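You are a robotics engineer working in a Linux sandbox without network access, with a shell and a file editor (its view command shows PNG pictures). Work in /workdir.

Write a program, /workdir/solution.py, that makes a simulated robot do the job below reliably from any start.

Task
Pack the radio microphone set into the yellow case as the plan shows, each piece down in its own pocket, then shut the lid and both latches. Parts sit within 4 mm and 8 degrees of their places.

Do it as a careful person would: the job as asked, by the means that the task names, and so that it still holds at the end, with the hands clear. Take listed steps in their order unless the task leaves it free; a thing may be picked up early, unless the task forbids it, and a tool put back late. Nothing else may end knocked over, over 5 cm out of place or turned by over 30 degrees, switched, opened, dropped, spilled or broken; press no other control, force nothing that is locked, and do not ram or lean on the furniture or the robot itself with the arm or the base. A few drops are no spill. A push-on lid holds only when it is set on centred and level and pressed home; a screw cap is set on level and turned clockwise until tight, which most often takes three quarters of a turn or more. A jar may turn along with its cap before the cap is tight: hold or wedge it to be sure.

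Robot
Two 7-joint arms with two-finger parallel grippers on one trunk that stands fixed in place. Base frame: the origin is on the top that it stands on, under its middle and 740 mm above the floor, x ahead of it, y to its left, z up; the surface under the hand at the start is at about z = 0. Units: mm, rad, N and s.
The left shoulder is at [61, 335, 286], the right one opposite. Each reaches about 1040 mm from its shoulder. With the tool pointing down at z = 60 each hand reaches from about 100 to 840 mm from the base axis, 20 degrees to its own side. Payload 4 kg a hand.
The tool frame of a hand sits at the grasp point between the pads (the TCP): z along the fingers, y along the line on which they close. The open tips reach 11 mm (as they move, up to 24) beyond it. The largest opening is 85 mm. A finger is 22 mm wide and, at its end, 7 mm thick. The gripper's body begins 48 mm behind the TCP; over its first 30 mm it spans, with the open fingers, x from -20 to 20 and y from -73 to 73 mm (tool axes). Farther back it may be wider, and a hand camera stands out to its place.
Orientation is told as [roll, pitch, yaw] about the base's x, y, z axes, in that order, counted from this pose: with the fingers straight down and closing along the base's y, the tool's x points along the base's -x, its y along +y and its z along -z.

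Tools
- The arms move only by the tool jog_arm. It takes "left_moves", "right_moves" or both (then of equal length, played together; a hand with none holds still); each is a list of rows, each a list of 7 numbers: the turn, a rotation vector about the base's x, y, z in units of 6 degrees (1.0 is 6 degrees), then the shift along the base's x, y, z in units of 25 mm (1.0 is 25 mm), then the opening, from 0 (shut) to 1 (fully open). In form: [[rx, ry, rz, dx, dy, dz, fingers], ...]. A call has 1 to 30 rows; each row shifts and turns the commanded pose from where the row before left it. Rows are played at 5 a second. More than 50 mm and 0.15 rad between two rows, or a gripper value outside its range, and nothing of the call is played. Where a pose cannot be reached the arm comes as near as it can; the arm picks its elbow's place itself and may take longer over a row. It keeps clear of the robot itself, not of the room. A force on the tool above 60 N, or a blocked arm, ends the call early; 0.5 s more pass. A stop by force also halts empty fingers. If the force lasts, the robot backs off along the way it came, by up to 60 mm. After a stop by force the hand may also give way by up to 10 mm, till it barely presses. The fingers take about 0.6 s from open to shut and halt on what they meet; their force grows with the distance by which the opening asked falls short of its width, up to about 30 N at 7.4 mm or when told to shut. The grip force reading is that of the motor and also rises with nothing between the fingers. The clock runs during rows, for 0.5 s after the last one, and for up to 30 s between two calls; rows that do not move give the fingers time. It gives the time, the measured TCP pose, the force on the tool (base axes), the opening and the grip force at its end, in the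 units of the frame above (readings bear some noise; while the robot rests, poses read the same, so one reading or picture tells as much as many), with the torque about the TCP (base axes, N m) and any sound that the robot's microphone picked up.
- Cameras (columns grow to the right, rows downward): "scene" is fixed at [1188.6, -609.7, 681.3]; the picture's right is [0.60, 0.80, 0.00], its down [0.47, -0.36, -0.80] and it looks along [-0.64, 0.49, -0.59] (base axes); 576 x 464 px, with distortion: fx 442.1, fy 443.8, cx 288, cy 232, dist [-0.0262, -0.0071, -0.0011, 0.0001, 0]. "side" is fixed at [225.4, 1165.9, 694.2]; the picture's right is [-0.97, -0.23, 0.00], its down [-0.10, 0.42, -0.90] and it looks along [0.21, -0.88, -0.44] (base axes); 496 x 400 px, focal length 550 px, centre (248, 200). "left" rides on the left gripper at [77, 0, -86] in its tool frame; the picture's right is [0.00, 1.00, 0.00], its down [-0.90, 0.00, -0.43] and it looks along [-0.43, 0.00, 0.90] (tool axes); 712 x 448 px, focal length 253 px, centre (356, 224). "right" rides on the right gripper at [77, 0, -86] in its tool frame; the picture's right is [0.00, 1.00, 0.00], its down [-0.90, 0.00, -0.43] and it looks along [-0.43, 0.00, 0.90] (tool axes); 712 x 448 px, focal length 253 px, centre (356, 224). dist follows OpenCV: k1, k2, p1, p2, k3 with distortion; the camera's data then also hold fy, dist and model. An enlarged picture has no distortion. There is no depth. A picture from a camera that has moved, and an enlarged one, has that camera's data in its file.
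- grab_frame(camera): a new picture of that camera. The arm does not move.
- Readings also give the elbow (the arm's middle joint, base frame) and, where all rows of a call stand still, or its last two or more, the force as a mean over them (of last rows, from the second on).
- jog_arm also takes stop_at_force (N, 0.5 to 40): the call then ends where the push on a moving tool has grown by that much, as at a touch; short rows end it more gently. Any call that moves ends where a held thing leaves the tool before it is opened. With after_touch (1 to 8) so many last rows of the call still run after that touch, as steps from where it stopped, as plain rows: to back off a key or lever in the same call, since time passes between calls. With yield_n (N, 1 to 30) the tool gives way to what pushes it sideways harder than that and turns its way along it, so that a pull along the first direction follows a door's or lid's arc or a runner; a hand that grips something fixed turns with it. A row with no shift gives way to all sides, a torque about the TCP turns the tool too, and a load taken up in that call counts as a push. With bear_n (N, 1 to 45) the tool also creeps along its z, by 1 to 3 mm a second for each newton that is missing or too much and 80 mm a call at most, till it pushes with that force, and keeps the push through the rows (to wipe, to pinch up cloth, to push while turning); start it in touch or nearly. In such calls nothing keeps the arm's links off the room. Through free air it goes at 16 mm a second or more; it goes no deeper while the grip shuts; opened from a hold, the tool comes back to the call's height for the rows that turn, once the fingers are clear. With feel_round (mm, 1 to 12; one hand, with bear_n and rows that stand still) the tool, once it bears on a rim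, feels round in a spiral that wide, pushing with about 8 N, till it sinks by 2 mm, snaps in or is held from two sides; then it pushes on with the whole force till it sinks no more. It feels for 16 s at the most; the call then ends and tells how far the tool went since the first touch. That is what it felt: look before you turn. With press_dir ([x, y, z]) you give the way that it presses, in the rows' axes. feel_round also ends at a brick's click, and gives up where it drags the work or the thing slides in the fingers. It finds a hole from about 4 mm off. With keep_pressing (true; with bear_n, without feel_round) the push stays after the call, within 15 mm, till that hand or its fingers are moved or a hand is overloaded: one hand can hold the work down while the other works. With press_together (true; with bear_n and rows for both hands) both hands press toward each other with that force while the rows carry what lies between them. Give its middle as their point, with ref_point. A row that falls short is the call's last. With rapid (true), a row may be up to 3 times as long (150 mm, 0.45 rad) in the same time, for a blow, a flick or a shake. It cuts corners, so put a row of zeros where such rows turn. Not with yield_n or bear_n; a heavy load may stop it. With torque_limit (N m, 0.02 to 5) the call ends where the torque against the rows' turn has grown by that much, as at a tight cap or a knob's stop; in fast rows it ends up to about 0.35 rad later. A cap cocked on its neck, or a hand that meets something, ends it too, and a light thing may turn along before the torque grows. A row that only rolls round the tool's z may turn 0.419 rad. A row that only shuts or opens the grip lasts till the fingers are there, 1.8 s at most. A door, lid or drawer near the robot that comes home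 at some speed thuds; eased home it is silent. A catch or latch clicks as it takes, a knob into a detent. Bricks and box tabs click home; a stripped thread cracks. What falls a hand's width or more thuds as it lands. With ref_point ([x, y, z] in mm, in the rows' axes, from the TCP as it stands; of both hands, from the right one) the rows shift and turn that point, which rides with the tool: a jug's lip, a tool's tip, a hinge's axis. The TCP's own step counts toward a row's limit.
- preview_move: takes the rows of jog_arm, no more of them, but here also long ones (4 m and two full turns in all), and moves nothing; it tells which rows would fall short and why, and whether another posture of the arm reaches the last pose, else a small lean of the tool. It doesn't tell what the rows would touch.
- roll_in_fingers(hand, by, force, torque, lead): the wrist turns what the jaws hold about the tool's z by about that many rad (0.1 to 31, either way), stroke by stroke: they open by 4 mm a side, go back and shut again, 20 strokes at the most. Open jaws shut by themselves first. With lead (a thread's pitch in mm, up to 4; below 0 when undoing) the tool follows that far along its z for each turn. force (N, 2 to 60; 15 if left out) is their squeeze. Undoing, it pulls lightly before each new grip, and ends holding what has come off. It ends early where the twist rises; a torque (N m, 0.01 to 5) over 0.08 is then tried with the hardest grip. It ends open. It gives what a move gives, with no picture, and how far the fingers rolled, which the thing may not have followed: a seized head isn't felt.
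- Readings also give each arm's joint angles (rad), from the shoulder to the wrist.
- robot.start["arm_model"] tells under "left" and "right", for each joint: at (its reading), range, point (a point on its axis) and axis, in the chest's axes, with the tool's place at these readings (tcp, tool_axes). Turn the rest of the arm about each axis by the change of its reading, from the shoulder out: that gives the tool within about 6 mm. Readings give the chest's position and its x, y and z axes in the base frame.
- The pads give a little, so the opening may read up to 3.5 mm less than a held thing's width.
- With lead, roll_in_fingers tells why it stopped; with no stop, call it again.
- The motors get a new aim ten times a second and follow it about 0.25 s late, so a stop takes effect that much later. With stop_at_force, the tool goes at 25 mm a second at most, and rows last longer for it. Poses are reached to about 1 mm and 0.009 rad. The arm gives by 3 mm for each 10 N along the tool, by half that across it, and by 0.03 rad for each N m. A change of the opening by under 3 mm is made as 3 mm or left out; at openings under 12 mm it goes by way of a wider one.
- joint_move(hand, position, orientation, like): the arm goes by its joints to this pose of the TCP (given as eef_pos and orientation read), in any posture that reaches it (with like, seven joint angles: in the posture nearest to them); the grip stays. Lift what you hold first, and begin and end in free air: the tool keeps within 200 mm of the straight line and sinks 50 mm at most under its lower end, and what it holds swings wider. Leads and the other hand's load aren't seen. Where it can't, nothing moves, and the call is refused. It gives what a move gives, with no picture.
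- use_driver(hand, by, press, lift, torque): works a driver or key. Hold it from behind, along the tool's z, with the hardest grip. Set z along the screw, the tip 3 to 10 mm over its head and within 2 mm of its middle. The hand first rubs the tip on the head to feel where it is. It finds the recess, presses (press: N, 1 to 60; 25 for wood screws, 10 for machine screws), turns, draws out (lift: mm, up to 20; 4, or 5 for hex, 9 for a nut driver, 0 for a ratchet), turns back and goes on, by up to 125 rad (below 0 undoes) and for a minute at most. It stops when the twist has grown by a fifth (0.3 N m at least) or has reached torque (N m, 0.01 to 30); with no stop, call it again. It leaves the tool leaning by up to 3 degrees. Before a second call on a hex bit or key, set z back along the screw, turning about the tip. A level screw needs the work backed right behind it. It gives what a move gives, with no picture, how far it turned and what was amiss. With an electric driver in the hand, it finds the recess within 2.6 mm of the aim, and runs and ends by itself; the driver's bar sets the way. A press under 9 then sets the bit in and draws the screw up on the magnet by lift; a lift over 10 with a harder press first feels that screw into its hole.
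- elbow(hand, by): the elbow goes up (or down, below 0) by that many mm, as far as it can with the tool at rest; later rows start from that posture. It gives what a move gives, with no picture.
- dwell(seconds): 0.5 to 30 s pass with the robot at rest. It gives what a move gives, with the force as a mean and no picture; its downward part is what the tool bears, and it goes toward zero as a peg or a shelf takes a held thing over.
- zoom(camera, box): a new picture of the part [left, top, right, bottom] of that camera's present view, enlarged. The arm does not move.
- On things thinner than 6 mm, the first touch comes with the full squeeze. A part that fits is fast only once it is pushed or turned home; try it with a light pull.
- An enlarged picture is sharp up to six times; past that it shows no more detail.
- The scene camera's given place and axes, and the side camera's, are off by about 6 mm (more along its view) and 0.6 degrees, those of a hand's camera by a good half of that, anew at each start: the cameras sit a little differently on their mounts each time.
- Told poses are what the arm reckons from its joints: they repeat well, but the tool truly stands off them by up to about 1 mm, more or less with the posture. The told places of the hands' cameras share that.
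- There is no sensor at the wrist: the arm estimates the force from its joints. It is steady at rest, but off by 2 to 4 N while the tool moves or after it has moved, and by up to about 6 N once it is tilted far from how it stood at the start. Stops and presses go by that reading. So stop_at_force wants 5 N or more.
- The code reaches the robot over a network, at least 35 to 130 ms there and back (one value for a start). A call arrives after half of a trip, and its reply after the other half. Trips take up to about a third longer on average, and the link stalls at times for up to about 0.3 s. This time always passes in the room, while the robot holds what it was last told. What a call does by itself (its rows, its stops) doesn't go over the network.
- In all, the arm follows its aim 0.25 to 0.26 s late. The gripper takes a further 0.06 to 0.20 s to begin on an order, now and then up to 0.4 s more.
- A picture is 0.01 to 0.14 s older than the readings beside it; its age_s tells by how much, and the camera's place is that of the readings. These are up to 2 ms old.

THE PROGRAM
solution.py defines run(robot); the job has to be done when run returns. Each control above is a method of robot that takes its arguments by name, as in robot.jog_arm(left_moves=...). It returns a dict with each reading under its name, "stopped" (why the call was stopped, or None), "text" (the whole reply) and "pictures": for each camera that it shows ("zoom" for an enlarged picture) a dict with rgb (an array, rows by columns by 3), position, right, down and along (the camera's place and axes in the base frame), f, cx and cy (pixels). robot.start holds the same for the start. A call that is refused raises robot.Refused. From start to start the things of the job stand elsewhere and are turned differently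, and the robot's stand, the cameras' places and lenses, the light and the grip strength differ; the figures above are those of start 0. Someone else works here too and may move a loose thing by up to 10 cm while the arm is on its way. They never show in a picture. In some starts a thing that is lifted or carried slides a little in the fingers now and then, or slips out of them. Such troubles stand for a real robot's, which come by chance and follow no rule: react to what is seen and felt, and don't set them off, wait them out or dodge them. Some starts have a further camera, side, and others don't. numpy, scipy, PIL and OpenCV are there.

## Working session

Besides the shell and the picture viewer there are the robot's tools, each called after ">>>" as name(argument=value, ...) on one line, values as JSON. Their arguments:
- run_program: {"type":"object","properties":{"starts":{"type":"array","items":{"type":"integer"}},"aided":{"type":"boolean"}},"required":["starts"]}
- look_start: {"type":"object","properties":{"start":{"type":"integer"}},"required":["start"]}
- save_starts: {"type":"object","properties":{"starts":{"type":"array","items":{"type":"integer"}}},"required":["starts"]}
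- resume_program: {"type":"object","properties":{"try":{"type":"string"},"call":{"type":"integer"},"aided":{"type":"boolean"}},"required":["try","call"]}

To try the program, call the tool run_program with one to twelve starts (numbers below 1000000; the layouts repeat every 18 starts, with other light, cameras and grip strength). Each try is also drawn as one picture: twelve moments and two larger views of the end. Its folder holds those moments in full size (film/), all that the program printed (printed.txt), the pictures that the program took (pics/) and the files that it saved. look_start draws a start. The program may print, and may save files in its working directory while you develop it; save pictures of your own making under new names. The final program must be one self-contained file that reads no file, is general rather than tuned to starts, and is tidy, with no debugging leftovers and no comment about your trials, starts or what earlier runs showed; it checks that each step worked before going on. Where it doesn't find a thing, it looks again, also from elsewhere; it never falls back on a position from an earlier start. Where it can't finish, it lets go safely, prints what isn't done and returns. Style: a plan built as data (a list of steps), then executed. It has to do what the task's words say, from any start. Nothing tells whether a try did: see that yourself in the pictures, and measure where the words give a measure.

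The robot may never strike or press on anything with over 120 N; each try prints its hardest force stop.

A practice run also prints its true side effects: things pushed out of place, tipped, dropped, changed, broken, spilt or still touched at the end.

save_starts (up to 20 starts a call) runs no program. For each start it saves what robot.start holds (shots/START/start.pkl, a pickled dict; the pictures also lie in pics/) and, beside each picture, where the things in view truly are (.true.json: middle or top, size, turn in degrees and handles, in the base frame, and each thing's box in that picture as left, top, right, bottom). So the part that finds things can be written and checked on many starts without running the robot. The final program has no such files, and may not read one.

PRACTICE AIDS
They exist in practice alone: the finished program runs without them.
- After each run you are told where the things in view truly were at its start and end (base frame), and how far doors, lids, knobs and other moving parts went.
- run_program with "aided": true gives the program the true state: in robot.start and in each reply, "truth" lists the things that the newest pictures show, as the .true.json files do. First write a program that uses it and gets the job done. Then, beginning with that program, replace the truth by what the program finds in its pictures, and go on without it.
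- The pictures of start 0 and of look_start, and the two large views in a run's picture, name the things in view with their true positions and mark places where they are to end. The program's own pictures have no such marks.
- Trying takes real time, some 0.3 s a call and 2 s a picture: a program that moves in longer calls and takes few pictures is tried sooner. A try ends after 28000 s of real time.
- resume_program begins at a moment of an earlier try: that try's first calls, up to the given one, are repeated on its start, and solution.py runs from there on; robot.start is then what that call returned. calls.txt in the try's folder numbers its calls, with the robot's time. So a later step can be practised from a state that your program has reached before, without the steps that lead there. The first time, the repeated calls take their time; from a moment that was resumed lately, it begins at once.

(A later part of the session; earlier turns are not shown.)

```bash
cd /workdir && cat src/h_hand.py; sed -n 40,170p src/b_things.py
```

```text
# ---------------------------------------------------------------- the hands

ROW_SHIFT, ROW_TURN, MOST_ROWS = 46.0, 0.14, 30
TOUCH = 8.0     # the growth of force that counts as a touch


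class Setback(Exception):
    """Something did not go as it should; the step can be tried anew."""


def attempt(name, action, *arguments):
    """Whether an action went through; tells of the setback if not."""
    try:
        action(*arguments)
    except Setback as setback:
        print(f"{name}: {setback}")
        return False
    return True


def eased(a, b, stride):
    """Poses from a to b, one for each row, that start and end slowly."""
    turned = Rotation.from_euler("xyz", [a[3:], (a[3:] + b[3:]) / 2])
    swing = max(np.linalg.norm(b[3:] - a[3:]), 2 * (turned[1] * turned[0].inv()).magnitude())
    count = int(np.ceil(max(1.5 * np.linalg.norm(b[:3] - a[:3]) / stride, 1.7 * swing / ROW_TURN, 1)))
    share = np.arange(1, count + 1) / count
    return a + np.outer(share ** 2 * (3 - 2 * share), b - a)


class Hand:
    """One arm with its gripper and camera; aim is the commanded pose, pose the measured one."""

    def __init__(self, robot, side):
        self.robot, self.side = robot, side
        self.arm = Arm(side, robot.start)
        self.aim = np.zeros(6)
        self.read(robot.start)
        self.aim, self.grip, self.mount = self.pose, FULL_OPENING, Frame()
        self.load = self.grasp = self.held = None   # the piece in the fingers, how it was taken, and its frame in the tool's
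        self.first_picture = self.picture(robot.start["pictures"][side])
        self.lens = self.tool.inverse() @ self.first_picture.told
        self.field = cv2.erode(self.first_picture.open_view(), np.ones((31, 31), np.uint8))
        self.park = np.r_[self.arm.shoulder + (200, 270 * np.sign(self.arm.shoulder[1]), 100), 0, 0, 0]
        self.park[5] = wrap(self.arm.bearing(self.park) + np.pi)
        self.parked = self.arm.solids(self.arm.posture(self.park), FULL_OPENING)

    @property
    def idle(self):
        return np.linalg.norm(self.aim[:3] - self.park[:3]) < 15

    def read(self, reply):
        side = self.side
        self.tool = Frame.of_tool(np.r_[reply[f"{side}_eef_pos"], reply[f"{side}_orientation"]])
        self.pose = self.tool.tool_pose(self.aim[5])
        self.joints = np.array(reply[f"{side}_joint angles"])
        self.opening, self.squeeze = reply[f"{side}_opening"], reply[f"{side}_gripper_force"]
        self.force = np.array(reply[f"{side}_contact_force"])
        leant = next((line for line in reply["text"].splitlines() if side in line and "leant on" in line), None)
        self.stopped, self.heard = reply.get("stopped") or leant, str(reply.get("heard"))

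    def moves(self, poses):
        """The rows that lead from the aim through poses."""
        path = np.r_[self.aim[None], poses]
        turns = Rotation.from_euler("xyz", path[:, 3:])
        rows = np.c_[(turns[1:] * turns[:-1].inv()).as_rotvec() / np.radians(6), np.diff(path[:, :3], axis=0) / 25,
                     np.full(len(poses), self.grip / FULL_OPENING)]
        return {f"{self.side}_moves": rows.tolist()}

    def can(self, poses):
        """Whether the robot itself sees no hindrance along legs through poses; True if the way is too long to ask about."""
        try:
            return "fall short" not in self.robot.preview_move(**self.moves(between([self.aim, *poses], 1000, 0.7)[1:]))["text"]
        except self.robot.Refused:
            return True

    def play(self, poses, **options):
        """Runs one row for each pose; False if the robot stopped on the way, or the arm leant on something."""
        for first in range(0, len(poses), MOST_ROWS):
            part = np.array(poses[first:first + MOST_ROWS])
            reply = self.robot.jog_arm(**self.moves(part), **options)
            self.aim = part[-1]
            self.read(reply)
            if self.stopped:
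                self.aim = self.pose
                return False
        return True

    def near(self, pose):
        """The pose with the yaw that lies nearest to the hand's."""
        return np.r_[pose[:5], self.aim[5] + wrap(pose[5] - self.aim[5])]

    def off(self, pose):
        """How far the tool stands from a pose, counting a turn as it shows 100 mm away."""
        return np.linalg.norm((self.pose - pose) * (1, 1, 1, 100, 100, 100))

    def rest(self):
        """Lets the arm come to rest."""
        self.read(self.robot.dwell(seconds=0.5))

    def go(self, *poses, stride=ROW_SHIFT):
        """Moves through free air along straight legs, and comes to rest."""
        legs = [eased(a, b, stride) for a, b in zip((self.aim, *poses), poses) if np.abs(b - a).max() > 1e-6]
        if legs and not self.play(np.concatenate(legs)):
            raise Setback(f"the {self.side} hand was stopped ({self.stopped})")
        self.rest()
        short, self.aim = self.off(self.aim), self.pose
        if short > 5:
            raise Setback(f"the {self.side} hand fell short")

    def back_off(self, pose):
        """Moves away from what the hand touched; its aim may have sunk under the load, and the parting may stop it."""
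        for _ in range(3):
            self.play(eased(self.aim, pose, 25))
            self.rest()
            self.aim = self.pose
            if self.off(pose) < 5:
                return
        raise Setback(f"the {self.side} hand cannot back off")

    def feel(self, pose, stride=5.0):
        """Moves slowly toward a pose till the hand touches something; gives how far short it ended."""
        if self.play(between([self.aim, pose], stride)[1:], stop_at_force=TOUCH):
            self.rest()
        return np.linalg.norm(self.pose[:3] - pose[:3])

    def bear(self, force, **options):
        """Pushes down on what the hand touches."""
        self.play([self.aim] * 5, bear_n=force, press_dir=[0, 0, -1], **options)
        self.aim = self.pose

    def fingers(self, opening):
        self.grip = float(np.clip(opening, 0, FULL_OPENING))
        self.play([self.aim])
        self.rest()

    def jump(self, pose):
        """Goes to a pose by the joints, into the posture with the elbow on top; False if it cannot."""
        like = self.arm.posture(pose)
        try:
            reply = self.robot.joint_move(hand=self.side, position=pose[:3].tolist(), orientation=wrap(pose[3:]).tolist(),
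                                          like=like.tolist())
        except self.robot.Refused:
            return False
        self.aim = pose
        self.read(reply)
        self.aim = self.pose
        return self.off(pose) < 10 and np.abs(self.joints - like).max() < 0.8

    def eye(self, pose):
        return Frame.of_tool(pose) @ self.lens @ self.mount

    def picture(self, shot):
        return Picture(shot, self.mount, self.tool, self.opening)

    def look(self, centre=None, radius=0.0):
        """A new picture; given a ball, one that is enlarged to show it."""
        wide = self.first_picture
        if centre is not None:
            corners = np.array(list(itertools.product((-1, 1), repeat=3))) * (radius, radius, 0.4 * radius)
            pixels = wide.pixels(self.eye(self.pose).local(centre) + corners)
            half = wide.size / 2 * np.clip((np.ptp(pixels, axis=0) / wide.size).max(), 1 / 6, 1)
            if half[0] < 0.4 * wide.size[0]:
                middle = np.clip((pixels.min(0) + pixels.max(0)) / 2, half, wide.size - half)
                box = np.r_[middle - half, middle + half].tolist()
                return self.picture(self.robot.zoom(camera=self.side, box=box)["pictures"]["zoom"])
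        return self.picture(self.robot.grab_frame(camera=self.side)["pictures"][self.side])

    def shares(self, pose, points, facing, near, blockers):
        """How well (0 to 1) the camera shows each point from a pose; it shows best from within near."""
        eye = self.eye(pose)
        seen = eye.local(points)
        shares = (seen[:, 2] > 60) * sample(self.field, self.first_picture.pixels(seen))
        shares *= np.clip(near / np.linalg.norm(seen, axis=1), 0, 1) ** 2 * np.clip((unit(eye.origin - points) @ facing - 0.5) / 0.3, 0, 1)
        shares[shares > 0] *= ~blockers.hide(eye.origin, points[shares > 0])
        return shares


def seat(pocket):
    """Where a piece sits in its pocket, in the case frame."""
    kind = pocket.kinds[0]
    height = CHANNEL_FLOOR + MIC_RADIUS - 0.5 if kind.form == "mic" else POCKET_FLOOR + kind.size[2] / 2
    return Frame.flat(pocket.x, pocket.y, pocket.yaw, height)


def is_seated(frame, place):
    """Whether a piece that is seen at a frame lies at its place; lower than that it cannot be."""
    return np.linalg.norm(np.maximum(frame.origin - place.origin, (-np.inf, -np.inf, 0))) < 4


def rests(kind):
    """Each way in which a piece can rest on the table: its frame there, and the quarter turns that stand it up."""
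    length, width, height = kind.size
    if kind.form == "mic":
        return [(Frame((0, 0, 19), turn(pitch=-0.039)), 0)]
    ways = [(height, 0, 0, 0), (length, 0, 90, 1), (length, 0, -90, 1), (height, 180, 0, 2)]
    ways += [(width, roll, 0, 1 if length <= WIDEST_GRIP else 2) for roll in (90, -90) if kind.form == "box"]
    return [(Frame((0, 0, tall / 2), turn(*np.radians([roll, pitch]))), turns) for tall, roll, pitch, turns in ways]


class Piece:
    def __init__(self, kind, frame):
        self.kind, self.frame = kind, frame
        self.pocket = self.seat = None
        self.touches = 0    # how often the fingers met something on their way to it; each asks for more room

    @property
    def turns(self):
        """The quarter turns that stand it up; 3 if it lies on other things."""
        lean, height = np.arccos(np.clip(self.frame.axes[2, 2], -1, 1)), self.frame.origin[2]
        return next((turns for frame, turns in rests(self.kind)
                     if abs(np.arccos(frame.axes[2, 2]) - lean) < 0.1 and abs(frame.origin[2] - height) < 4), 3)

    def solids(self):
        name, half = self.kind.name, np.array(self.kind.size) / 2
        if self.kind.form == "mic":
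            return [rod(name, *self.frame([(x0, 0, 0), (x1, 0, 0)]), radius)
                    for x0, x1, radius in ((-101, 49, MIC_RADIUS), (49, 61, 24), (61, 101, 20))]
        return [block(name, self.frame, -half, half, self.kind.form == "round")]

    def skin(self):
        """Small spheres spread over the piece, in its own frame."""
        spheres = []
        for solid in Piece(self.kind, Frame()).solids():
            grid = np.array(list(itertools.product(*(np.linspace(-1, 1, int(half // 12) + 2) for half in solid.half))))
            if solid.round:
                grid[:, :2] /= np.maximum(np.linalg.norm(grid[:, :2], axis=1, keepdims=True), 1)
            spheres.append(np.c_[solid.frame(grid * (solid.half - 3)), np.full(len(grid), 3.0)])
        return np.concatenate(spheres)

    def gap(self, other):
        return Solids(other.solids()).clearance(self.frame(self.skin()[:, :3])[None], 3.0)[0]


def lid_frame(angle):
    return Frame((0, 125, RIM), turn(roll=-angle))


def latch_frame(x, angle):
    return Frame((x, -131, 22), turn(roll=angle))


class Case:
    def __init__(self, frame):
        self.frame = frame
        self.lid = LID_OPEN
        self.latches = dict.fromkeys(LATCHES.values(), LATCH_OPEN)
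        self.clicked = set()    # the latches that were heard to take

    def holds(self, points):
        """Which points lie over the tray."""
        return (np.abs(self.frame.local(points)[..., :2]) < (165, 125)).all(-1)

    def solids(self):
        base, lid = self.frame, self.frame @ lid_frame(self.lid)
        out = [block("foam", base, (-165, -125, 0), (165, 125, FOAM_TOP - 2)),
               block("lid", lid, (-168, -253, 33), (168, 0, LID_DEPTH + 4)),
               block("lid", lid, (-125, -257, 0), (125, -250, 16)),
               block("tab", lid, (-35, -278, 22), (35, -250, 30))]
        for x0, y0, x1, y1 in ((-165, -125, 165, -118), (-165, 118, 165, 125), (-165, -125, -158, 125), (158, -125, 165, 125)):
            out.append(block("wall", base, (x0, y0, 0), (x1, y1, RIM)))
            out.append(block("lid", lid, (x0, y0 - 125, 0), (x1, y1 - 125, LID_DEPTH)))
        for x, angle in self.latches.items():
            out.append(block("latch", base @ latch_frame(x, angle), (-18, -25, 0), (18, 3, 60)))
            out.append(block("ribs", base, (x - 28, -137, 0), (x + 28, -125, RIM)))
        return out


def sheet_frame(board):
    """The plan's sheet: origin in the middle of its lower edge, y up its face."""
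    return board @ Frame((0, -96.5, 0), turn(roll=SHEET_LEAN))


def on_sheet(points):
    """Where the plan draws points of the case, in the board's frame."""
    return sheet_frame(Frame())(np.asarray(points, float) * (1.09, 0.92, 0) + (0, 150, 0))


def board_solids(board):
    return [block("plan", sheet_frame(board), (-213, 0, -12), (213, 303, 3)),
            block("plan", board, (-213, -20, 0), (213, 100, 130)),
            block("plan", board, (-213, 30, 0), (213, 70, 240))]


TABLE = block("table", Frame(), (-2000, -2000, -100), (2000, 2000, 0))
MAST = [rod("mast", (-10, 0, 0), (-10, 0, 120), 50),
        block("mast", Frame(), (-112, -27, 98), (82, 27, 122)),
        rod("mast", (0, 0, 120), (-170, 0, 900), 24)]


class Scene:
    """What is known of the things on the table."""

    def __init__(self):
        self.case = self.board = None
        self.pieces = []

    def solids(self, without=None):
        out = [TABLE, *MAST]
        out += self.case.solids() if self.case else []
        out += board_solids(self.board) if self.board else []
        for piece in self.pieces:
            if piece.pocket:
                piece.frame = self.case.frame @ piece.seat
            if piece is not without:
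                out += piece.solids()
        return out
```

```bash
cd /workdir && cat > solution.py <<'E'
def run(robot):
    print(robot.start["text"])
    for c in ("scene","left","right"):
        robot.grab_frame(camera=c)
E
```

```text
(no output)
```

>>> resume_program(try="044_start198", call=703, aided=true)

```text
start 198: the program ran to its end; ended at 1331 s after 3 calls; force stops 0; side effects: none; picture: runs/045_start198/film.png
truly, at the start (base frame, mm): yellow case middle [400.0, -103.0, 31.0], turned 127.0 degrees; radio receiver middle [580.0, -452.0, 32.0], turned 132.0 degrees; mains adapter middle [127.0, 70.0, 28.0], turned 66.0 degrees; lapel tin middle [161.0, -148.0, 26.0], turned 93.0 degrees; red belt pack middle [420.0, 153.0, 33.0], turned 131.0 degrees; blue belt pack middle [654.0, -235.0, 33.0], turned 28.0 degrees; spare cell middle [858.0, -301.0, 29.0], turned 42.0 degrees; spare cell middle [286.0, 151.0, 29.0], turned 6.0 degrees; windshield middle [531.0, -335.0, 30.0], turned -28.0 degrees; windshield middle [234.0, 108.0, 30.0], turned 117.0 degrees; red vocal microphone middle [748.0, -190.0, 19.0], turned -42.0 degrees; blue vocal microphone middle [309.0, 256.0, 19.0], turned 135.0 degrees; packing plan middle [452.0, -555.0, 133.0], turned 135.0 degrees; yellow case right latch middle [476.0, 78.0, 23.0], turned to 70.0 degrees (shut 0.0, open 70.0); yellow case lid middle [254.0, -213.0, 183.0], turned to 100.0 degrees (shut 0.0, open 100.0); yellow case left latch middle [595.0, -82.0, 23.0], turned to 70.0 degrees (shut 0.0, open 70.0)
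truly, at the end (base frame, mm): yellow case middle [400.0, -103.0, 31.0], turned 127.0 degrees; radio receiver middle [385.0, -209.0, 58.0], turned 127.0 degrees; mains adapter middle [310.0, -111.0, 54.0], turned 127.0 degrees; lapel tin middle [217.0, 162.0, 21.0], turned 114.0 degrees; red belt pack middle [448.0, -206.0, 59.0], turned 127.0 degrees; blue belt pack middle [403.0, -144.0, 59.0], turned 127.0 degrees; spare cell middle [357.0, -83.0, 55.0], turned 127.0 degrees; spare cell middle [317.0, -30.0, 55.0], turned 127.0 degrees; windshield middle [539.0, -147.0, 56.0], turned 101.0 degrees; windshield middle [354.0, 8.0, 56.0], turned 69.0 degrees; red vocal microphone middle [448.0, -118.0, 54.0], turned -53.0 degrees; blue vocal microphone middle [442.0, -20.0, 54.0], turned 127.0 degrees; yellow case lid middle [262.0, -207.0, 188.0], turned to 95.4 degrees (shut 0.0, open 100.0); packing plan middle [452.0, -555.0, 133.0], turned 135.0 degrees
truly, parts that move: yellow case right latch turns from 0 (shut) to 70 (open) degrees: 70 at the start, 70 to 70 on the way, 70 at the end; yellow case lid turns from 0 (shut) to 100 (open) degrees: 100 at the start, -0 to 100 on the way, 95.4 at the end; yellow case left latch turns from 0 (shut) to 70 (open) degrees: 70 at the start, 70 to 70 on the way, 70 at the end
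time_s: 1330.5
left_eef_pos: [273.4, -198.0, 338.4]
left_orientation: [0.002, 0.005, -2.501]
left_contact_force: [1.7, 1.2, 0.2]
left_ft_torque: [-0.08, 0.26, -0.05]
left_opening: 63.6
left_gripper_force: 0.0
left_joint angles: [1.115, 0.665, -0.178, 0.819, 0.115, 1.665, -1.885]
left_elbow: [178.9, 100.0, 617.8]
right_eef_pos: [260.0, -600.6, 385.7]
right_orientation: [-0.002, 0.0, 2.209]
right_contact_force: [0.0, 0.0, 0.1]
right_ft_torque: [-0.18, -0.15, 0.1]
right_opening: 85.3
right_gripper_force: 0.0
right_joint angles: [-0.86, 0.051, 0.084, 1.553, -0.005, 1.538, 0.012]
right_elbow: [70.1, -350.1, 705.9]
left joints allow a turn about the tool's z of: [5.236, -1.222]
chest position: [0.1, 0.0, 285.9]
chest axes: [[1.0, 0.0, 0.0], [0.0, 1.0, 0.0], [0.0, 0.0, 1.0]]
stopped in row 28 (left hand): the held thing left the tool; the commanded pose is now the measured one
```

```bash
cd /workdir && cp out/solution_v6.py solution.py; cat src/f_outlines.py; cat src/g_finding.py
```

```text
# ---------------------------------------------------------------- how the things look

def loop_edge(corners, channel, sense, spacing=3.0, trim=1.2):
    """Points along a closed convex loop, clear of the corners of its longer sides."""
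    corners = np.array(corners, float)
    points, along = [], []
    for a, b in zip(corners, np.roll(corners, -1, axis=0)):
        length = np.linalg.norm(b - a)
        if length > 1:
            count = max(int((length - 2 * trim) / spacing), 1)
            points.append(a + np.outer(trim + (np.arange(count) + 0.5) / count * (length - 2 * trim), (b - a) / length))
            along.append(np.tile((b - a) / length, (count, 1)))
    points = np.concatenate(points)
    return Edge(points, np.concatenate(along), unit(points - corners.mean(0)), channel, sense)


def only(edge, keep, **changes):
    return edge._replace(points=edge.points[keep], along=edge.along[keep], outward=edge.outward[keep], **changes)


def silhouette(vertices, eye, channel, sense, spacing=3.0):
    """The outline of a convex body."""
    seen = rod("", eye, vertices.mean(0), 1).frame.axes.T @ (vertices - eye).T
    hull = cv2.convexHull((1000 * seen[:2] / np.maximum(seen[2], 1)).T.astype(np.float32).copy(), returnPoints=False)
    return loop_edge(vertices[hull.ravel()], channel, sense, spacing)


def bevelled(half, bevel):
    return np.array([np.multiply(signs, half - bevel * (np.arange(3) != axis))
                     for signs in itertools.product((-1, 1), repeat=3) for axis in range(3)])


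def lathed(profile):
    """Vertices of a body of revolution from (z, radius) pairs."""
    return np.concatenate([circle(0, 0, z, radius) for z, radius in profile])


WINDSHIELD_SHAPE = lathed([(-30, 18.9), (-27, 21), (11, 21), (21.8, 18), (28.3, 10.6), (30, 0.5)])
TIN_SHAPE = lathed([(-26, 20.5), (18, 21), (26, 21)])
MIC_BODY = lathed([(-82.3, MIC_RADIUS), (49, MIC_RADIUS)])[:, [2, 0, 1]]
MIC_TAIL = lathed([(-101, MIC_RADIUS), (-82.3, MIC_RADIUS)])[:, [2, 0, 1]]
MIC_HEAD = lathed([(61, 20), (84, 20), (93.5, 17), (99.5, 10), (101, 0.5)])[:, [2, 0, 1]]
MIC_RING = np.concatenate([circle(0, 0, x, 24, 6) for x in (49, 61)])[:, [2, 0, 1]]


def mic_edges(kind, eye):
    body = silhouette(MIC_BODY, eye, kind.tint, 1)
    clear = ~Solids([rod("", (49, 0, 0), (61, 0, 0), 21)]).hide(eye, body.points, spare=0.5)
    edges = [only(body, clear & (np.abs(body.along[:, 0]) > 0.9))]
    for x, side in ((-82.3, -1), (49, 1)):
        rim = loop_edge(circle(0, 0, x, MIC_RADIUS)[:, [2, 0, 1]], kind.tint, 1)
        facing = (unit(eye - rim.points) * rim.outward).sum(1) > 0.25
        if side < 0 or eye[0] < 47:
            edges.append(only(rim._replace(outward=np.tile([side, 0.0, 0.0], (len(rim.points), 1))), facing))
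    if eye[0] > 51:
        ring = loop_edge(MIC_RING[:6], kind.tint, -1, spacing=2.0)
        reach = (ring.points - eye) * ((ring.points[:, 2:] - 12) / (eye[2] - ring.points[:, 2:])) + ring.points
        edges.append(only(ring, (ring.points[:, 2] > 12) & (np.abs(reach[:, 1]) < 9)))
    ring, tail, head = (silhouette(shape, eye, "light", sense, 2.0) for shape, sense in ((MIC_RING, -1), (MIC_TAIL, -1), (MIC_HEAD, 0)))
    return edges + [only(ring, np.abs(ring.points[:, 1]) > 19), only(tail, tail.points[:, 0] < -85), only(head, head.points[:, 0] > 86)]


def piece_edges(kind):
    """A function that lists a piece's edges as seen from a point in its frame."""
    half = np.array(kind.size) / 2

    def edges(eye):
        if kind.form == "mic":
            return mic_edges(kind, eye)
        if kind is WINDSHIELD:
            return [silhouette(WINDSHIELD_SHAPE, eye, kind.tint, 1)]
        if kind is TIN:
            body = silhouette(TIN_SHAPE, eye, kind.tint, 1)
            out = [only(body, body.points[:, 2] < 12), loop_edge(circle(0, 0, half[2], 20.3), "light", 0)]
        elif kind.tint == "pale":
            out = [silhouette(bevelled(half, kind.bevel), eye, "light", 0)]
        else:
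            out = [silhouette(bevelled(half, kind.bevel), eye, kind.tint, 1)]
        if unit(eye - half * UP)[2] > 0.3:
            if kind.label:
                label = oblong(0, 0, half[2] + 0.2, *kind.label)
                channel, sense = ("light", 1) if kind in (TIN, RECEIVER) else (kind.tint, -1)
                out.append(loop_edge(label, channel, sense, 7.0 if kind is RECEIVER else 3.0))
            if kind is RECEIVER:
                out += [loop_edge(circle(x, 0, half[2] + 0.5, 6, 14), "gold", 1) for x in (-54, 54)]
        return out

    return edges


def pocket_rims(pocket):
    """The upper edge of a pocket, in the case frame."""
    kind, frame = pocket.kinds[0], Frame.flat(pocket.x, pocket.y, pocket.yaw, FOAM_TOP)
    if kind.form == "round":
        return [loop_edge(frame(circle(0, 0, 0, kind.size[0] / 2 + 1.5, 32)), "light", 0)]
    if kind.form == "box":
        return [loop_edge(frame(oblong(0, 0, 0, kind.size[0] + 3, kind.size[1] + 3)), "light", 0, 4.0, 2.5)]
    rims = [loop_edge(frame(oblong(x, 0, 0, length, width)), "light", 0, 5.0, 2.5) for x, length, width in ((-27, 152, 33), (76, 54, 51))]
    return [only(rim, np.abs(frame.local(rim.points)[:, 0] - 49) > 1) for rim in rims]


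def joined(edges):
    return Edge(*(np.concatenate([edge[i] for edge in edges]) for i in range(3)), edges[0].channel, edges[0].sense)


def steepness(edge, eye):
    """Above 0 where the inner face of a wall that hangs from an edge shows."""
    inward = np.cross(edge.along, UP)
    inward *= -np.sign((inward * edge.outward).sum(1, keepdims=True))
    return ((eye - edge.points) * inward).sum(1) / np.maximum(eye[2] - edge.points[:, 2], 1)


def open_case_edges(empty):
    """A function that lists the edges of the open case's tray with these pockets empty."""
    rims = joined([rim for pocket in empty for rim in pocket_rims(pocket)]) if empty else None
    foot = loop_edge(oblong(0, 0, FOAM_TOP, 314.6, 234.8), "yellow", -1, 5.0, 6)
    crown = loop_edge(oblong(0, 0, RIM - 1, 317, 236.5), "yellow", -1, 5.0, 6)

    def edges(eye):
        out = [only(foot, steepness(foot, eye) > -0.045), only(crown, steepness(crown, eye) < -0.05)]
        if rims:
            slope = steepness(rims, eye)
            out += [only(rims, slope > 0.12, sense=-1), only(rims, slope < -0.02, sense=1)]
        return out

    return edges


def shut_case_edges(channel):
    """A function that lists the outline of the shut case, but for where its latches, ledge, tab and hinges stand out."""
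    fittings = Solids([block("", Frame(), (-130, -134, 0), (130, -126, 82)), block("", Frame(), (-42, -158, 80), (42, -120, 98)),
                       block("", Frame(), (-135, 126, 45), (135, 136, 78))])

    def edges(eye):
        outline = silhouette(bevelled(np.array([165, 125, 55.0]), 3.0) + 55 * UP, eye, channel, 1, 6.0)
        x, y, z = outline.points.T
        return [only(outline, ~fittings.hide(eye, eye + 3 * (outline.points - eye)) & ((y > -115) | (np.abs(x) > 135) | (z > 100)))]

    return edges


def latch_edges(eye):
    """The outer end of a latch's finger tab, the inner end of its hook and, where they show, its sides, in its own frame."""
    tab = silhouette(bevelled(np.array([15, 8, 2.2]), 0.8) + (0, -20.5, 57), eye, "light", 0, 2.0)
    hook = silhouette(bevelled(np.array([18, 7, 2.2]), 0.8) + (0, -4.5, 59.5), eye, "light", 0, 2.0)
    plate = loop_edge([(-18, -9, 12), (18, -9, 12), (18, -9, 48), (-18, -9, 48)], "light", 0, 2.0)
    return [only(tab, tab.points[:, 1] < -15), only(hook, hook.points[:, 1] > -9),
            only(plate, (np.abs(plate.along[:, 2]) > 0.5) & (eye[1] > eye[2] / 2))]


def case_marks():
    """The open case: a yellow rim on tray and lid, and none inside them or round the tray."""
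    def ring(length, width, z):
        return loop_edge(oblong(0, 0, z, length, width), None, 0, 30.0).points

    lid = lid_frame(LID_OPEN)
    crest = lid([(x, -250, z) for x in np.linspace(-150, 150, 7) for z in (6, 40)])
    return [(["yellow"], ring(323, 243, RIM), 1.0), (["yellow"], crest.round(), 0.3),
            (["yellow"], ring(275, 195, RIM), -0.7), (["yellow"], ring(375, 295, 0), -0.3)]


def patch(pocket):
    """Points on the plan's drawing of a piece, clear of its print."""
    length, width = (120, 26) if pocket.kinds[0].form == "mic" else np.multiply(pocket.kinds[0].size[:2], 0.85)
    points = [(x * length / 2 - 22 * (pocket.kinds[0].form == "mic"), y * 0.8 * width / 2, 0) for x in (-0.7, 0, 0.7) for y in (-1, 1)]
    return on_sheet(Frame.flat(pocket.x, pocket.y, pocket.yaw)(points))


def board_marks():
    """The plan: coloured patches on a dark ground."""
    def patches(tint):
        return np.concatenate([patch(pocket) for pocket in POCKETS if pocket.kinds[0].tint in tint]).round()

    ground = on_sheet([(x, y, 0) for x in np.linspace(-135, 135, 7) for y in (-57, 0, 44)]).round()
    return [(["red", "blue"], patches(("red", "blue")), 0.5), (["orange"], patches(("orange",)), 0.3),
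            (["green"], patches(("green",)), 0.2), (list(HUES), ground, -0.5)]


def sheet_edges(_):
    """The plan's yellow frame and coloured bars."""
    return [loop_edge(on_sheet(oblong(0, 0, 0, 314, 234)), "yellow", -1, 10.0, 10),
            *(loop_edge(on_sheet(circle(pocket.x, pocket.y, 0, 21.5, 16)), "orange", 1) for pocket in POCKETS if WINDSHIELD in pocket.kinds)]
# ---------------------------------------------------------------- finding things in pictures

Match = namedtuple("Match", "score frame shown")
SURE, LIKELY, FAINT = 0.5, 0.35, 0.3    # scores of a match: believed, worth a closer look, and enough where it is expected
BEYOND_DOUBT = 0.62                     # the score of a match that needs no second try, however the piece lies
LEGIBLE = 0.45                          # the score of a print that is believed


def hints(picture, tint, known=()):
    """Points over the table where the picture shows, outside known solids, a patch that could be a piece; bright ones first."""
    light, view = picture.channel("light"), picture.open_view().copy()
    for solid in known:
        corners = picture.camera.local(solid.frame(lattice(*np.outer(solid.half + 2, (-1, 1)))))
        if corners[:, 2].min() > 10:
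            cv2.fillConvexPoly(view, cv2.convexHull(picture.pixels(corners).astype(np.int32)), 0)
    if tint == "pale":
        grey = picture.colours().min(2) > 0.7 * picture.colours().max(2)
        masks = [grey & (light > level) for level in np.arange(0, -1.2, -0.08)]
    else:
        masks = [picture.channel(tint) > 0.35]
    points = []
    for mask in masks:
        mask = cv2.morphologyEx((mask * view).astype(np.uint8), cv2.MORPH_CLOSE, np.ones((3, 3), np.uint8))
        count, labels, stats, centres = cv2.connectedComponentsWithStats(mask)
        for index in range(1, count):
            point = picture.on_level(centres[index], 55 if tint == "pale" else 30)[0]
            scale, (width, height, area) = picture.scale(point), stats[index, 2:]
            if area < max(130 * scale ** 2, 14, 0.2 * width * height) or max(width, height) > 220 * scale:
                continue
            if tint == "pale":
                gap = cv2.distanceTransform((labels != index).astype(np.uint8), cv2.DIST_L2, 3)
                if np.median(light[gap == 0]) - np.percentile(light[(gap > 2) & (gap < 4 + 18 * scale)], 88) < 0.1:
                    continue
            if unit(picture.camera.origin - point)[2] > 0.45 and all(np.linalg.norm(point - other) > 14 for other in points):
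                points.append(point)
    return points


def judge(picture, edges, frame, blockers):
    """How well the picture shows a thing at a frame, and what share of its edges is in view."""
    listed = edges(frame.local(picture.camera.origin))
    count = sum(len(points) for _, points, _, _ in traced(picture, listed, picture.camera.inverse() @ frame, blockers))
    return Match(search([picture], edges, [frame], 0, 1.0, blockers)[0][0], frame, count / sum(len(edge.points) for edge in listed))


def settle(pictures, kind, frame, blockers, spread=(4, 4, 0, 0, 0, 0.12)):
    """A piece's frame fitted to pictures; spread is along and about the base's axes."""
    edges = piece_edges(kind)

    def moved(change):
        return Frame(frame.origin + change[:3], spin(change[3:]) @ frame.axes)

    def sight(picture):
        camera = picture.camera.inverse()
        return Sight(picture, edges, lambda change: camera @ moved(change), blockers)

    found = moved(fit([sight(picture) for picture in pictures], np.maximum(spread, 1e-6)).change)
    scores, _, shown = zip(*(judge(picture, edges, found, blockers) for picture in pictures))
    return Match(np.mean(scores), found, np.mean(shown))


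def standing(kind, point, yaw):
    return Frame.flat(*point[:2], yaw) @ rests(kind)[0][0]


def match(picture, kind, near, reach, blockers):
    """The best match for a piece of this kind that stands on the table near a point."""
    def best(frames, reach):
        found = search([picture], piece_edges(kind), frames, reach, max(3.0, reach / 6, 2 / picture.scale(near)), blockers)
        return max((settle([picture], kind, frame, blockers) for _, frame in found[:4]), key=lambda option: option.score)

    span = 360 if kind.form == "mic" else 180 if kind.text else 1
    first = best([standing(kind, near, yaw) for yaw in np.radians(np.arange(0, span, min(12.0, 800 / kind.size[0])))], reach)
    if kind.form != "mic":
        return first
    # a microphone's body also fits when it is slid along or turned end for end
    slid = [standing(kind, first.frame((x, 0, 0)), first.frame.yaw + yaw)
            for x in range(-60, 61, 4) for yaw in np.radians([0, 176, 180, 184])]
    return max(first, best(slid, 3), key=lambda option: option.score)


def match_fallen(pictures, kind, near, known, movable):
    """The best match, in pictures from several sides, for a piece that lies near a point in whatever way."""
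    edges, blockers, skin = piece_edges(kind), Solids(known), Piece(kind, Frame()).skin()
    to_floor = (POCKET_FLOOR - FOAM_TOP) * UP
    firm = Solids(solid._replace(frame=solid.frame.shifted(to_floor)) if solid.name == "foam" else solid
                  for solid in known if solid.name not in movable)
    dice = np.random.default_rng(0)

    def merit(score, frame, tolerance):
        """A score, less for sinking into things that it cannot have pushed aside."""
        return score + 0.04 * min(firm.clearance(frame(skin[:, :3])[None], skin[:, 3])[0] + tolerance, 0)

    attitudes = [turn(yaw=yaw) @ rest.axes for rest, _ in rests(kind) for yaw in np.radians(range(0, 360, 12))]
    attitudes += list(Rotation.random(300 if kind.form == "round" else 900, 0).as_matrix())
    frames = [Frame(near, axes) for axes in attitudes]
    for step, reach in ((7, 28), (4, 12), (2.5, 5)):
        found = sorted(search(pictures, edges, frames, reach, step, blockers, reach), key=lambda pair: -merit(*pair, step + 2))
        frames = [Frame(frame.origin, spin(dice.normal(0, size * step, 3)) @ frame.axes) for _, frame in found[:30] for size in np.linspace(0, 0.025, 8)]
    options = [settle(pictures, kind, frame, blockers, (3, 3, 3, 0.08, 0.08, 0.08)) for _, frame in found[:10]]
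    return max((option._replace(score=merit(option.score, option.frame, 4)) for option in options), key=lambda option: option.score)


def ink(image):
    """The print in a picture of a label, cropped and at a standard size, with mean 0 and norm 1."""
    rows, columns = (np.flatnonzero(np.sort(image, axis=axis).take(-2, axis=axis) > 0.45 * image.max()) for axis in (1, 0))
    if min(len(rows), len(columns)) < 4:
        return np.zeros((16, 64))
    image = cv2.resize(image[rows[0]:rows[-1] + 1, columns[0]:columns[-1] + 1], (64, 16), interpolation=cv2.INTER_AREA)
    image = cv2.GaussianBlur(image, (0, 0), 1.3)
    return (image - image.mean()) / max(np.linalg.norm(image - image.mean()), 1e-6)


def read_label(picture, kind, frame):
    """How well a piece's print matches as the frame stands, and turned half round."""
    length, width = np.subtract(kind.label or (58, 20), 2.5)
    x, y = np.meshgrid(np.arange(-length / 2, length / 2, 0.25), np.arange(width / 2, -width / 2, -0.25))
    face = sample(picture.colours(), picture.project(frame(np.dstack([x, y, np.full_like(x, kind.size[2] / 2)])))).max(2)
    seen = ink(np.maximum(np.percentile(face, 75) - face, 0))
    sheet = Image.new("L", (400, 80))
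    ImageDraw.Draw(sheet).text((10, 5), kind.text, 255, ImageFont.load_default(48), stroke_width=1)
    printed = ink(np.asarray(sheet, np.float32))
    return (seen * printed).sum(), (seen[::-1, ::-1] * printed).sum()


def oriented(pictures, kind, frame):
    """Of the frames that give a piece the same outline, the one that its print, or the lack of it, tells."""
    def legibility(option):
        facing = [picture for picture in pictures if unit(option.local(picture.camera.origin))[2] > 0.35]
        return max((read_label(picture, kind, option)[0] for picture in facing), default=LEGIBLE)

    if kind.form == "mic":
        return Frame(frame.origin, turn(pitch=-np.arcsin(frame.axes[2, 0]), yaw=frame.yaw))
    if not kind.text:
        return frame
    twins = lattice([0], range(0, 360, 6)) if kind.form == "round" else lattice([0, 180], [0, 180])
    return max((frame @ Frame(axes=turn(roll, 0, yaw)) for roll, yaw in np.radians(twins)), key=legibility)


def see_held(picture, kind, grasp):
    """How a piece lies in the fingers, as a match in the tool's frame; it may have slid or swung from where it was gripped."""
    edges, camera, tool, gripped = piece_edges(kind), picture.camera.inverse(), picture.tool, grasp.frame.inverse()
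    down = unit(-tool.axes[2] * (1, 0, 1))
    axes = np.c_[np.cross((0, 1, 0), down), (0, 1, 0), down]
    squash = min(picture.opening / grasp.width, 1) if kind is WINDSHIELD else 1
    pivot = np.array([0, 0, tip_reach(picture.opening) - 8])

    def fitted(aside, slide, swing):
        def moved(change):
            return nudge(np.r_[pivot + axes @ (change[:3] + (aside, 0, slide)), change[3:6] + (0, swing, 0)]) @ gripped.shifted(-pivot)

        def seen(change):
            return tool @ Frame(axes=np.diag([1, squash + change[6], 1])) @ moved(change)

        sight = Sight(picture, edges, lambda change: camera @ seen(change), None)
        change = fit([sight], (1.3, 0.8, 2.5, 0.008, 0.015, 0.008, 0.06)).change
        found = judge(picture, edges, seen(change), None)._replace(frame=moved(change))
        return found.score - 0.012 * min(np.linalg.norm(found.frame.origin - gripped.origin), 20) - 0.1 * bool(swing), found

    options = [fitted(0, slide, 0) for slide in range(0, 21, 5)]
    if kind is not WINDSHIELD and max(found.score for _, found in options) < SURE:
        swung = lattice([0], (0, 6, 12), np.radians(range(-50, 51, 4)))
        off_centre = lattice([aside for aside in range(-65, 66, 5) if 0 < abs(aside) < kind.size[0] / 2], (0, 7), [0])
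        options += [option for option in itertools.starmap(fitted, np.r_[swung, off_centre]) if option[1].score > SURE]
    return max(options, key=lambda option: option[0])[1]


def match_plan(picture, around, reach):
    """The best match for the plan's board: by its colours, and by how much of its drawing then fits."""
    score, board = locate([picture], board_marks(), around, reach)
    board, found = refine(picture, sheet_edges, board, (10, 10, 0, 0, 0, 0.05), reaches=(12, 8, 5, 3))
    return Match(min(score, 0.8 * found.support), board, 1.0)


def match_shut_case(picture, near):
    """The frame of the case near a frame if a bright lid covers its dark foam, else None; a strong light bleaches its hue."""
    top = lattice(range(-140, 141, 20), range(-100, 101, 20), [LID_TOP])
    frames = [near @ Frame.flat(0, 0, yaw) for yaw in np.radians(np.arange(-6, 7, 2))]
    for edges in map(shut_case_edges, ("yellow", "light")):
        frame, found = refine(picture, edges, search([picture], edges, frames, 24, 4)[0][1], (4, 4, 0, 0, 0, 0.03))
        pixels = picture.project(frame(top))
        if found.support > 0.75 and np.mean(sample(picture.open_view() * (picture.channel("light") > -0.7), pixels)) > 0.7:
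            return frame
    return None


def latch_angle(picture, case, x, expected):
    """(score, angle) at which a picture best shows a latch: by its outline, and by where it hides the case's yellow."""
    shifts, top = np.outer(np.arange(-4, 5), case.axes[:, 0]), lattice((-10, 0, 10), range(-24, 3, 2), [60])
    ledge = case(lattice(x + np.array([-8, 0, 8]), (-132, -129), [77]))

    def yellow(points):
        return sample(picture.channel("yellow"), picture.project(points))

    def score(angle):
        frame = case @ latch_frame(x, angle)
        bare = ~Solids([block("", frame, (-18, -28, 55), (18, 2.5, 62))]).hide(picture.camera.origin, ledge)
        return (shift_scores(picture, latch_edges, frame, shifts, 1.5).max() - yellow(frame(top)).mean()
                - 0.3 * np.mean(bare * (1 - yellow(ledge))) + 0.06 * (abs(angle - expected) < 0.06))

    return max((score(angle), angle) for angle in np.radians(range(-3, 74)))


def first_guess(sights, spread, frame):
    """The change that best explains where a wide search finds a thing near a frame in each picture."""
    slopes, offsets = [np.eye(len(spread))], [np.zeros(len(spread))]
    for picture, edges, place, _ in sights:
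        expected = picture.camera.local(frame.origin)
        slopes.append(np.array([place(step).origin - expected for step in np.diag(spread)]).T)
        offsets.append(picture.camera.local(search([picture], edges, [frame], 27, 3, rise=18)[0][1].origin) - expected)
    return spread * np.linalg.lstsq(np.concatenate(slopes), np.concatenate(offsets), rcond=None)[0]


def calibrate(case, pictures):
    """The case's frame, each camera's true seat and the fit, from each hand's pictures of the empty case."""
    edges = open_case_edges(POCKETS)
    spread, sights = [8, 8, 0.03] + [3, 3, 4, 0.005, 0.005, 0.005] * len(pictures), []

    def sight(picture, mount, stray):
        def place(change):
            camera = picture.told.shifted(change[stray:stray + 3]) @ nudge(change[mount:mount + 6])
            return camera.inverse() @ case @ Frame.flat(*change[:3])
        return Sight(picture, edges, place, None)

    for index, own in enumerate(pictures):
        for picture in own:
            sights.append(sight(picture, 3 + 6 * index, len(spread)))
            spread += [0.5, 0.5, 0.5]
    found = fit(sights, spread, (7, 5, 3, 2, 1.2, 1), first_guess(sights, spread, case))
    mounts = [nudge(found.change[3 + 6 * index:9 + 6 * index]) for index in range(len(pictures))]
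    return case @ Frame.flat(*found.change[:3]), mounts, found
```

```bash
cd /workdir && cat src/e_pictures.py; cat src/z_plan.py
```

```text
# ---------------------------------------------------------------- pictures and edge fitting

HUES = {"red": (1, 13), "orange": (27, 9), "gold": (42, 12), "yellow": (57, 15), "green": (130, 32), "blue": (219, 20)}
STRONG_EDGE = {"light": 0.22, "tint": 0.3}      # the step across an edge that counts in full


class Picture:
    """A picture with its camera; a hand's picture also knows where the fingers hide the view."""

    def __init__(self, shot, mount=None, tool=None, opening=None):
        self.rgb = shot["rgb"]
        self.told = Frame(shot["position"], np.c_[shot["right"], shot["down"], shot["along"]])
        self.mount, self.tool, self.opening = mount or Frame(), tool, opening
        self.focal = np.float32([shot["f"], shot.get("fy") or shot["f"]])
        self.centre = np.float32([shot["cx"] - 0.5, shot["cy"] - 0.5])
        self.distortion = shot.get("dist")
        self.size = np.array(self.rgb.shape[1::-1])
        self.cache = {}

    @property
    def camera(self):
        return self.told @ self.mount

    def pixels(self, seen):
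        """Pixel positions of points in the camera's frame."""
        flat = np.clip(seen[..., :2] / np.maximum(seen[..., 2:], 1e-3), -20, 20)
        if self.distortion is not None:
            square = np.minimum((flat ** 2).sum(-1, keepdims=True), 2)
            flat = flat * (1 + self.distortion[0] * square + self.distortion[1] * square ** 2)
        return flat * self.focal + self.centre

    def project(self, points):
        return self.pixels(self.camera.local(points))

    def on_level(self, pixels, height):
        """Where the rays through pixels meet a level plane."""
        camera = self.camera
        rays = np.c_[(np.atleast_2d(pixels) - self.centre) / self.focal, np.ones(len(np.atleast_2d(pixels)))] @ camera.axes.T
        return camera.origin + rays * (height - camera.origin[2]) / np.minimum(rays[:, 2:], -1e-3)

    def scale(self, point):
        """Pixels for each millimetre at a point."""
        return self.focal[0] / max(self.camera.local(point)[2], 20)

    def open_view(self):
        """1 where the picture shows the room, 0 at its border and where the hand is in the way."""
        if "open" not in self.cache:
            mask = np.zeros(self.rgb.shape[:2], np.uint8)
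            mask[2:-2, 2:-2] = 1
            if self.tool is not None:
                spheres = hand_spheres(self.opening)
                seen = self.camera.local(self.tool(spheres[:, :3]))
                ring = np.array([(np.cos(a), np.sin(a), 0) for a in np.arange(10) * np.pi / 5])
                for centre, radius in zip(seen, spheres[:, 3] + 2.2):
                    if centre[2] > radius + 5:
                        edge = centre + radius * ring @ rod("", (0, 0, 0), centre, 1).frame.axes.T
                        cv2.fillConvexPoly(mask, np.round(self.pixels(edge)).astype(np.int32), 0)
            self.cache["open"] = mask.astype(np.float32)
        return self.cache["open"]

    def colours(self):
        """The picture from 0 to 1, with the cast of the light taken out."""
        if "colours" not in self.cache:
            rgb = cv2.GaussianBlur(self.rgb.astype(np.float32) / 255, (0, 0), 0.7)
            some = rgb[::4, ::4].reshape(-1, 3)
            some = some[(some.max(1) > 0.18) & (some.max(1) < 0.97)]
            cast = np.ones(3, np.float32)
            for greyness in (0.6, 0.78):
                grey = some[(some / cast).min(1) > greyness * (some / cast).max(1)]
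                if len(grey) > 300:
                    cast = np.median(grey / grey.mean(1, keepdims=True), axis=0)
            self.cache["colours"] = rgb / cast
        return self.cache["colours"]

    def channel(self, name):
        """The log of the brightness ("light"), or how strongly each pixel has one of HUES (0 to 1)."""
        if name not in self.cache:
            rgb = self.colours()
            if name == "light":
                self.cache[name] = np.log(rgb.mean(2) + 0.05)
            else:
                if "hsv" not in self.cache:
                    self.cache["hsv"] = cv2.split(cv2.cvtColor(rgb, cv2.COLOR_RGB2HSV))
                hue, saturation, value = self.cache["hsv"]
                middle, spread = HUES[name]
                vivid = np.clip((saturation * value / (value + 0.04) - 0.12) / 0.45, 0, 1)
                self.cache[name] = vivid * np.exp(-0.5 * (((hue - middle + 180) % 360 - 180) / spread) ** 4)
        return self.cache[name]

    def slopes(self, name, blur):
        """A channel's gradient, scaled so that a strong edge gives 1 at any blur."""
        key = (name, round(blur, 1))
        if key not in self.cache:
            smooth = cv2.GaussianBlur(self.channel(name), (0, 0), blur)
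            gain = np.float32(2.5 * np.hypot(blur, 1.1) / STRONG_EDGE.get(name, STRONG_EDGE["tint"]))
            self.cache[key] = np.dstack(np.gradient(smooth)[::-1]) * gain
        return self.cache[key]


def sample(image, pixels):
    """An image's values at pixel positions of any shape; 0 outside."""
    flat = pixels.reshape(-1, 2).astype(np.float32)
    padded = np.resize(flat, (len(flat) // 256 + 1, 256, 2))
    values = cv2.remap(image, padded, None, cv2.INTER_LINEAR).reshape(-1, *image.shape[2:])
    return values[:len(flat)].reshape(*pixels.shape[:-1], *image.shape[2:])


# Points on an edge of a thing, the edge's direction, a direction to its outer side, the channel that shows it,
# and whether that channel is higher inside (1), lower inside (-1) or either (0).
Edge = namedtuple("Edge", "points along outward channel sense")
# A thing in a picture: edges(eye) lists its edges as seen from a point in its frame, and place(change) is its
# frame in the camera's after a change of the fitted values.
Sight = namedtuple("Sight", "picture edges place blockers")
Fit = namedtuple("Fit", "change support count")


def traced(picture, edges, frame, blockers):
    """Those points of edges that are in view, with their pixels and outward normals; frame is in the camera's."""
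    for edge in edges:
        seen = frame(edge.points)
        pixels = picture.pixels(seen)
        normals = unit(picture.pixels(frame(edge.points + edge.along)) - pixels)[:, ::-1] * (1, -1)
        normals *= np.sign(((picture.pixels(frame(edge.points + edge.outward)) - pixels) * normals).sum(1, keepdims=True))
        shown = (seen[:, 2] > 15) & (sample(picture.open_view(), pixels) > 0.99)
        if blockers is not None and shown.any():
            shown[shown] = ~blockers.hide(picture.camera.origin, picture.camera(seen[shown]))
        if shown.any():
            yield edge, edge.points[shown], pixels[shown], normals[shown]


def response(picture, edge, pixels, normals, blur):
    """How well the picture shows an edge at these pixels."""
    fall = -(sample(picture.slopes(edge.channel, blur), pixels) * normals).sum(-1)
    return fall * edge.sense if edge.sense else np.abs(fall)


def lattice(*axes):
    return np.array(list(itertools.product(*axes)), float)


def shift_scores(picture, edges, frame, shifts, step, blockers=None):
    """How well a thing's edges lie on the picture's after each of some shifts that are a step apart."""
    camera = picture.camera
    blur = np.clip(0.5 * step * picture.scale(frame.origin), 1, 8).round()
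    total, count = np.zeros(len(shifts)), 0
    local = camera.inverse() @ frame
    for edge, points, _, normals in traced(picture, edges(frame.local(camera.origin)), local, blockers):
        pixels = picture.pixels(np.float32(local(points)) + np.float32(shifts @ camera.axes)[:, None])
        total += np.tanh(np.maximum(response(picture, edge, pixels, np.float32(normals), blur), 0)).sum(1)
        count += len(points)
    return total / (count + 8)


def search(pictures, edges, frames, reach, step, blockers=None, rise=0.0):
    """(score, frame), best first, for the shift of each frame that best lays a thing's edges on those of the pictures."""
    level = np.arange(-reach, reach + 1e-6, step)
    shifts, found = lattice(level, level, np.arange(-rise, rise + 1e-6, step)), []
    for frame in frames:
        scores = np.mean([shift_scores(picture, edges, frame, shifts, step, blockers) for picture in pictures], axis=0)
        found.append((scores.max(), frame.shifted(shifts[np.argmax(scores)])))
    return sorted(found, key=lambda pair: -pair[0])


def locate(pictures, marks, around, reach, swing=np.pi, step=8.0):
    """(score, frame) of the level placement around a frame at which the pictures best show (hues, points, weight) marks."""
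    margin = int(max(np.linalg.norm(points[:, :2], axis=1).max() for _, points, _ in marks) / step) + 1
    count = int(reach / step)
    axis = step * np.arange(-count - margin, count + margin + 1)
    x, y = np.meshgrid(axis + around.origin[0], axis + around.origin[1], indexing="ij")
    yaws = around.yaw + np.arange(-swing, swing, 0.05)
    side = 2 * count + 1
    scores = np.zeros((len(yaws), side, side), np.float32)
    for hues, points, weight in marks:
        layers = [np.dstack([cv2.GaussianBlur(sum(map(p.channel, hues)), (0, 0), 1), np.ones_like(p.open_view())]) * p.open_view()[..., None]
                  for p in pictures]
        for height in np.unique(points[:, 2]):
            level = np.dstack([x, y, np.full_like(x, height)])
            total = sum(sample(layer, picture.project(level)) for picture, layer in zip(pictures, layers))
            plan = total[..., 0] / np.maximum(total[..., 1], 1) * weight / len(points)
            for score, yaw in zip(scores, yaws):
                for i, j, _ in np.round(points[points[:, 2] == height] @ turn(yaw=yaw).T / step).astype(int) + margin:
                    score += plan[i:i + side, j:j + side]
    k, i, j = np.unravel_index(np.argmax(scores), scores.shape)
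    return scores[k, i, j], Frame.flat(x[i + margin, 0], y[0, j + margin], yaws[k])


def edge_offsets(picture, edge, pixels, normals, reach):
    """How far along its normal each point finds its edge, and how clearly."""
    steps = np.arange(-reach - 1.5, reach + 1.51, 0.5)
    line = pixels[:, None] + steps[:, None] * normals[:, None]
    sideways = 1.5 * normals[:, None, ::-1] * (1, -1)
    strength = sum(response(picture, edge, line + side * sideways, normals[:, None], 0.7) for side in (-1, 0, 1)) / 3
    peaks = (strength >= np.roll(strength, 1, 1)) & (strength > np.roll(strength, -1, 1)) & (np.abs(steps) <= reach)
    merit = np.where(peaks, np.sqrt(np.maximum(strength, 0)) * np.exp(-0.5 * (steps / reach) ** 2), 0)
    best, rows = np.argmax(merit, axis=1), np.arange(len(pixels))
    clear = np.where(merit[rows, best] > 0, np.clip(strength[rows, best], 0, 1), 0)
    colours = sum(sample(picture.colours(), line + side * sideways) for side in (-1, 0, 1))
    strength = np.linalg.norm(np.gradient(colours, axis=1), axis=2)
    best = np.clip(np.argmax(strength * (np.abs(steps - steps[best, None]) <= 2), axis=1), 1, len(steps) - 2)
    before, peak, after = (strength[rows, best + i] for i in (-1, 0, 1))
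    between_steps = np.clip(0.5 * (after - before) / np.maximum(2 * peak - before - after, 1e-6), -1, 1)
    return steps[best] + 0.5 * between_steps, clear


def fit(sights, spread, reaches=(3.0, 2.0, 1.2, 1.0), guess=0.0):
    """The change, with the given prior spread, that lays edges on their pictures; reaches are in mm."""
    spread = np.array(spread, float)
    change, support, count = guess + np.zeros(len(spread)), 0.0, 0
    for reach in reaches:
        slopes, offsets, weights, tolerances = [], [], [], []
        for picture, edges, place, blockers in sights:
            frame = place(change)
            nudged = [place(change + 1e-3 * step) for step in np.diag(spread)]
            for edge, points, pixels, normals in traced(picture, edges(frame.inverse().origin), frame, blockers):
                scale = picture.focal[0] / np.median(frame(points)[:, 2])
                width = max(reach * scale, 2.5)
                offset, clear = edge_offsets(picture, edge, pixels, normals, width)
                slopes.append(np.array([((picture.pixels(other(points)) - pixels) * normals).sum(1) * 1e3 for other in nudged]).T)
                offsets.append(offset)
                weights.append(np.where(clear > 0.2, clear, 0))
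                tolerances.append(np.full(len(points), max(0.3 * width, 0.9)))
        if not slopes:
            return Fit(change, 0.0, 0)
        slopes, offsets, weights, tolerances = map(np.concatenate, (slopes, offsets, weights, tolerances))
        trust = min(1.0, 40 * len(sights) / len(offsets))
        step = np.zeros(len(spread))
        for _ in range(6):
            left = (offsets - slopes @ step) / tolerances
            weighted = slopes * (trust * weights / tolerances ** 2 / (1 + left ** 2) ** 1.5)[:, None]
            step = np.linalg.solve(weighted.T @ slopes + np.eye(len(spread)), weighted.T @ offsets - change / spread)
        change = change + step * spread
        count = len(offsets)
        support = np.mean((weights > 0) & (np.abs(offsets - slopes @ step) < 2 * tolerances))
    return Fit(change, support, count)


def nudge(change):
    """A small motion from three shifts and a rotation vector."""
    return Frame(change[:3], spin(change[3:]))


def refine(picture, edges, frame, spread, blockers=None, **options):
    """A thing's frame fitted to one picture, and the fit; spread is about its own axes (shifts, then turns)."""
    local = picture.camera.inverse() @ frame
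    found = fit([Sight(picture, edges, lambda change: local @ nudge(change), blockers)], np.maximum(spread, 1e-6), **options)
    return frame @ nudge(found.change), found
# ---------------------------------------------------------------- the plan

Step = namedtuple("Step", "name action arguments tries needed", defaults=((), 4, True))


def make_plan(job):
    return [
        Step("raise the hands", job.raise_hands),
        Step("find the case", job.find_case),
        Step("find the plan", job.find_plan),
        Step("calibrate the hand cameras", job.calibrate_cameras),
        Step("read the plan", job.read_plan),
        Step("find the pieces", job.survey),
        *(Step(f"fill the {pocket.name} if that is easy", job.pack, (pocket, False), needed=False) for pocket in POCKETS),
        *(Step(f"fill the {pocket.name}", job.pack, (pocket, True), 6, needed=False) for pocket in POCKETS),
        Step("check the pockets", job.check_pockets, tries=6),
        Step("shut the lid", job.shut_lid, tries=6),
        *(Step(f"{verb} the {name} latch", job.shut_latch, (x,), 5) for verb in ("shut", "check") for name, x in LATCHES.items()),
        Step("take the hands clear", job.withdraw),
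    ]


def carry_out(job, step):
    """Tries a step till it goes through, recovering after each setback; False if it never does."""
    for _ in range(step.tries):
        if attempt(step.name, step.action, *step.arguments):
            return True
        attempt("recover", job.recover)
    return False


def run(robot):
    job = Job(robot)
    for step in make_plan(job):
        if not carry_out(job, step) and step.needed:
            job.give_up()
            print(f"Not done: could not {step.name}", *job.undone(), sep="; ")
            return
    print("The set is packed, and the lid and both latches are shut.")
```

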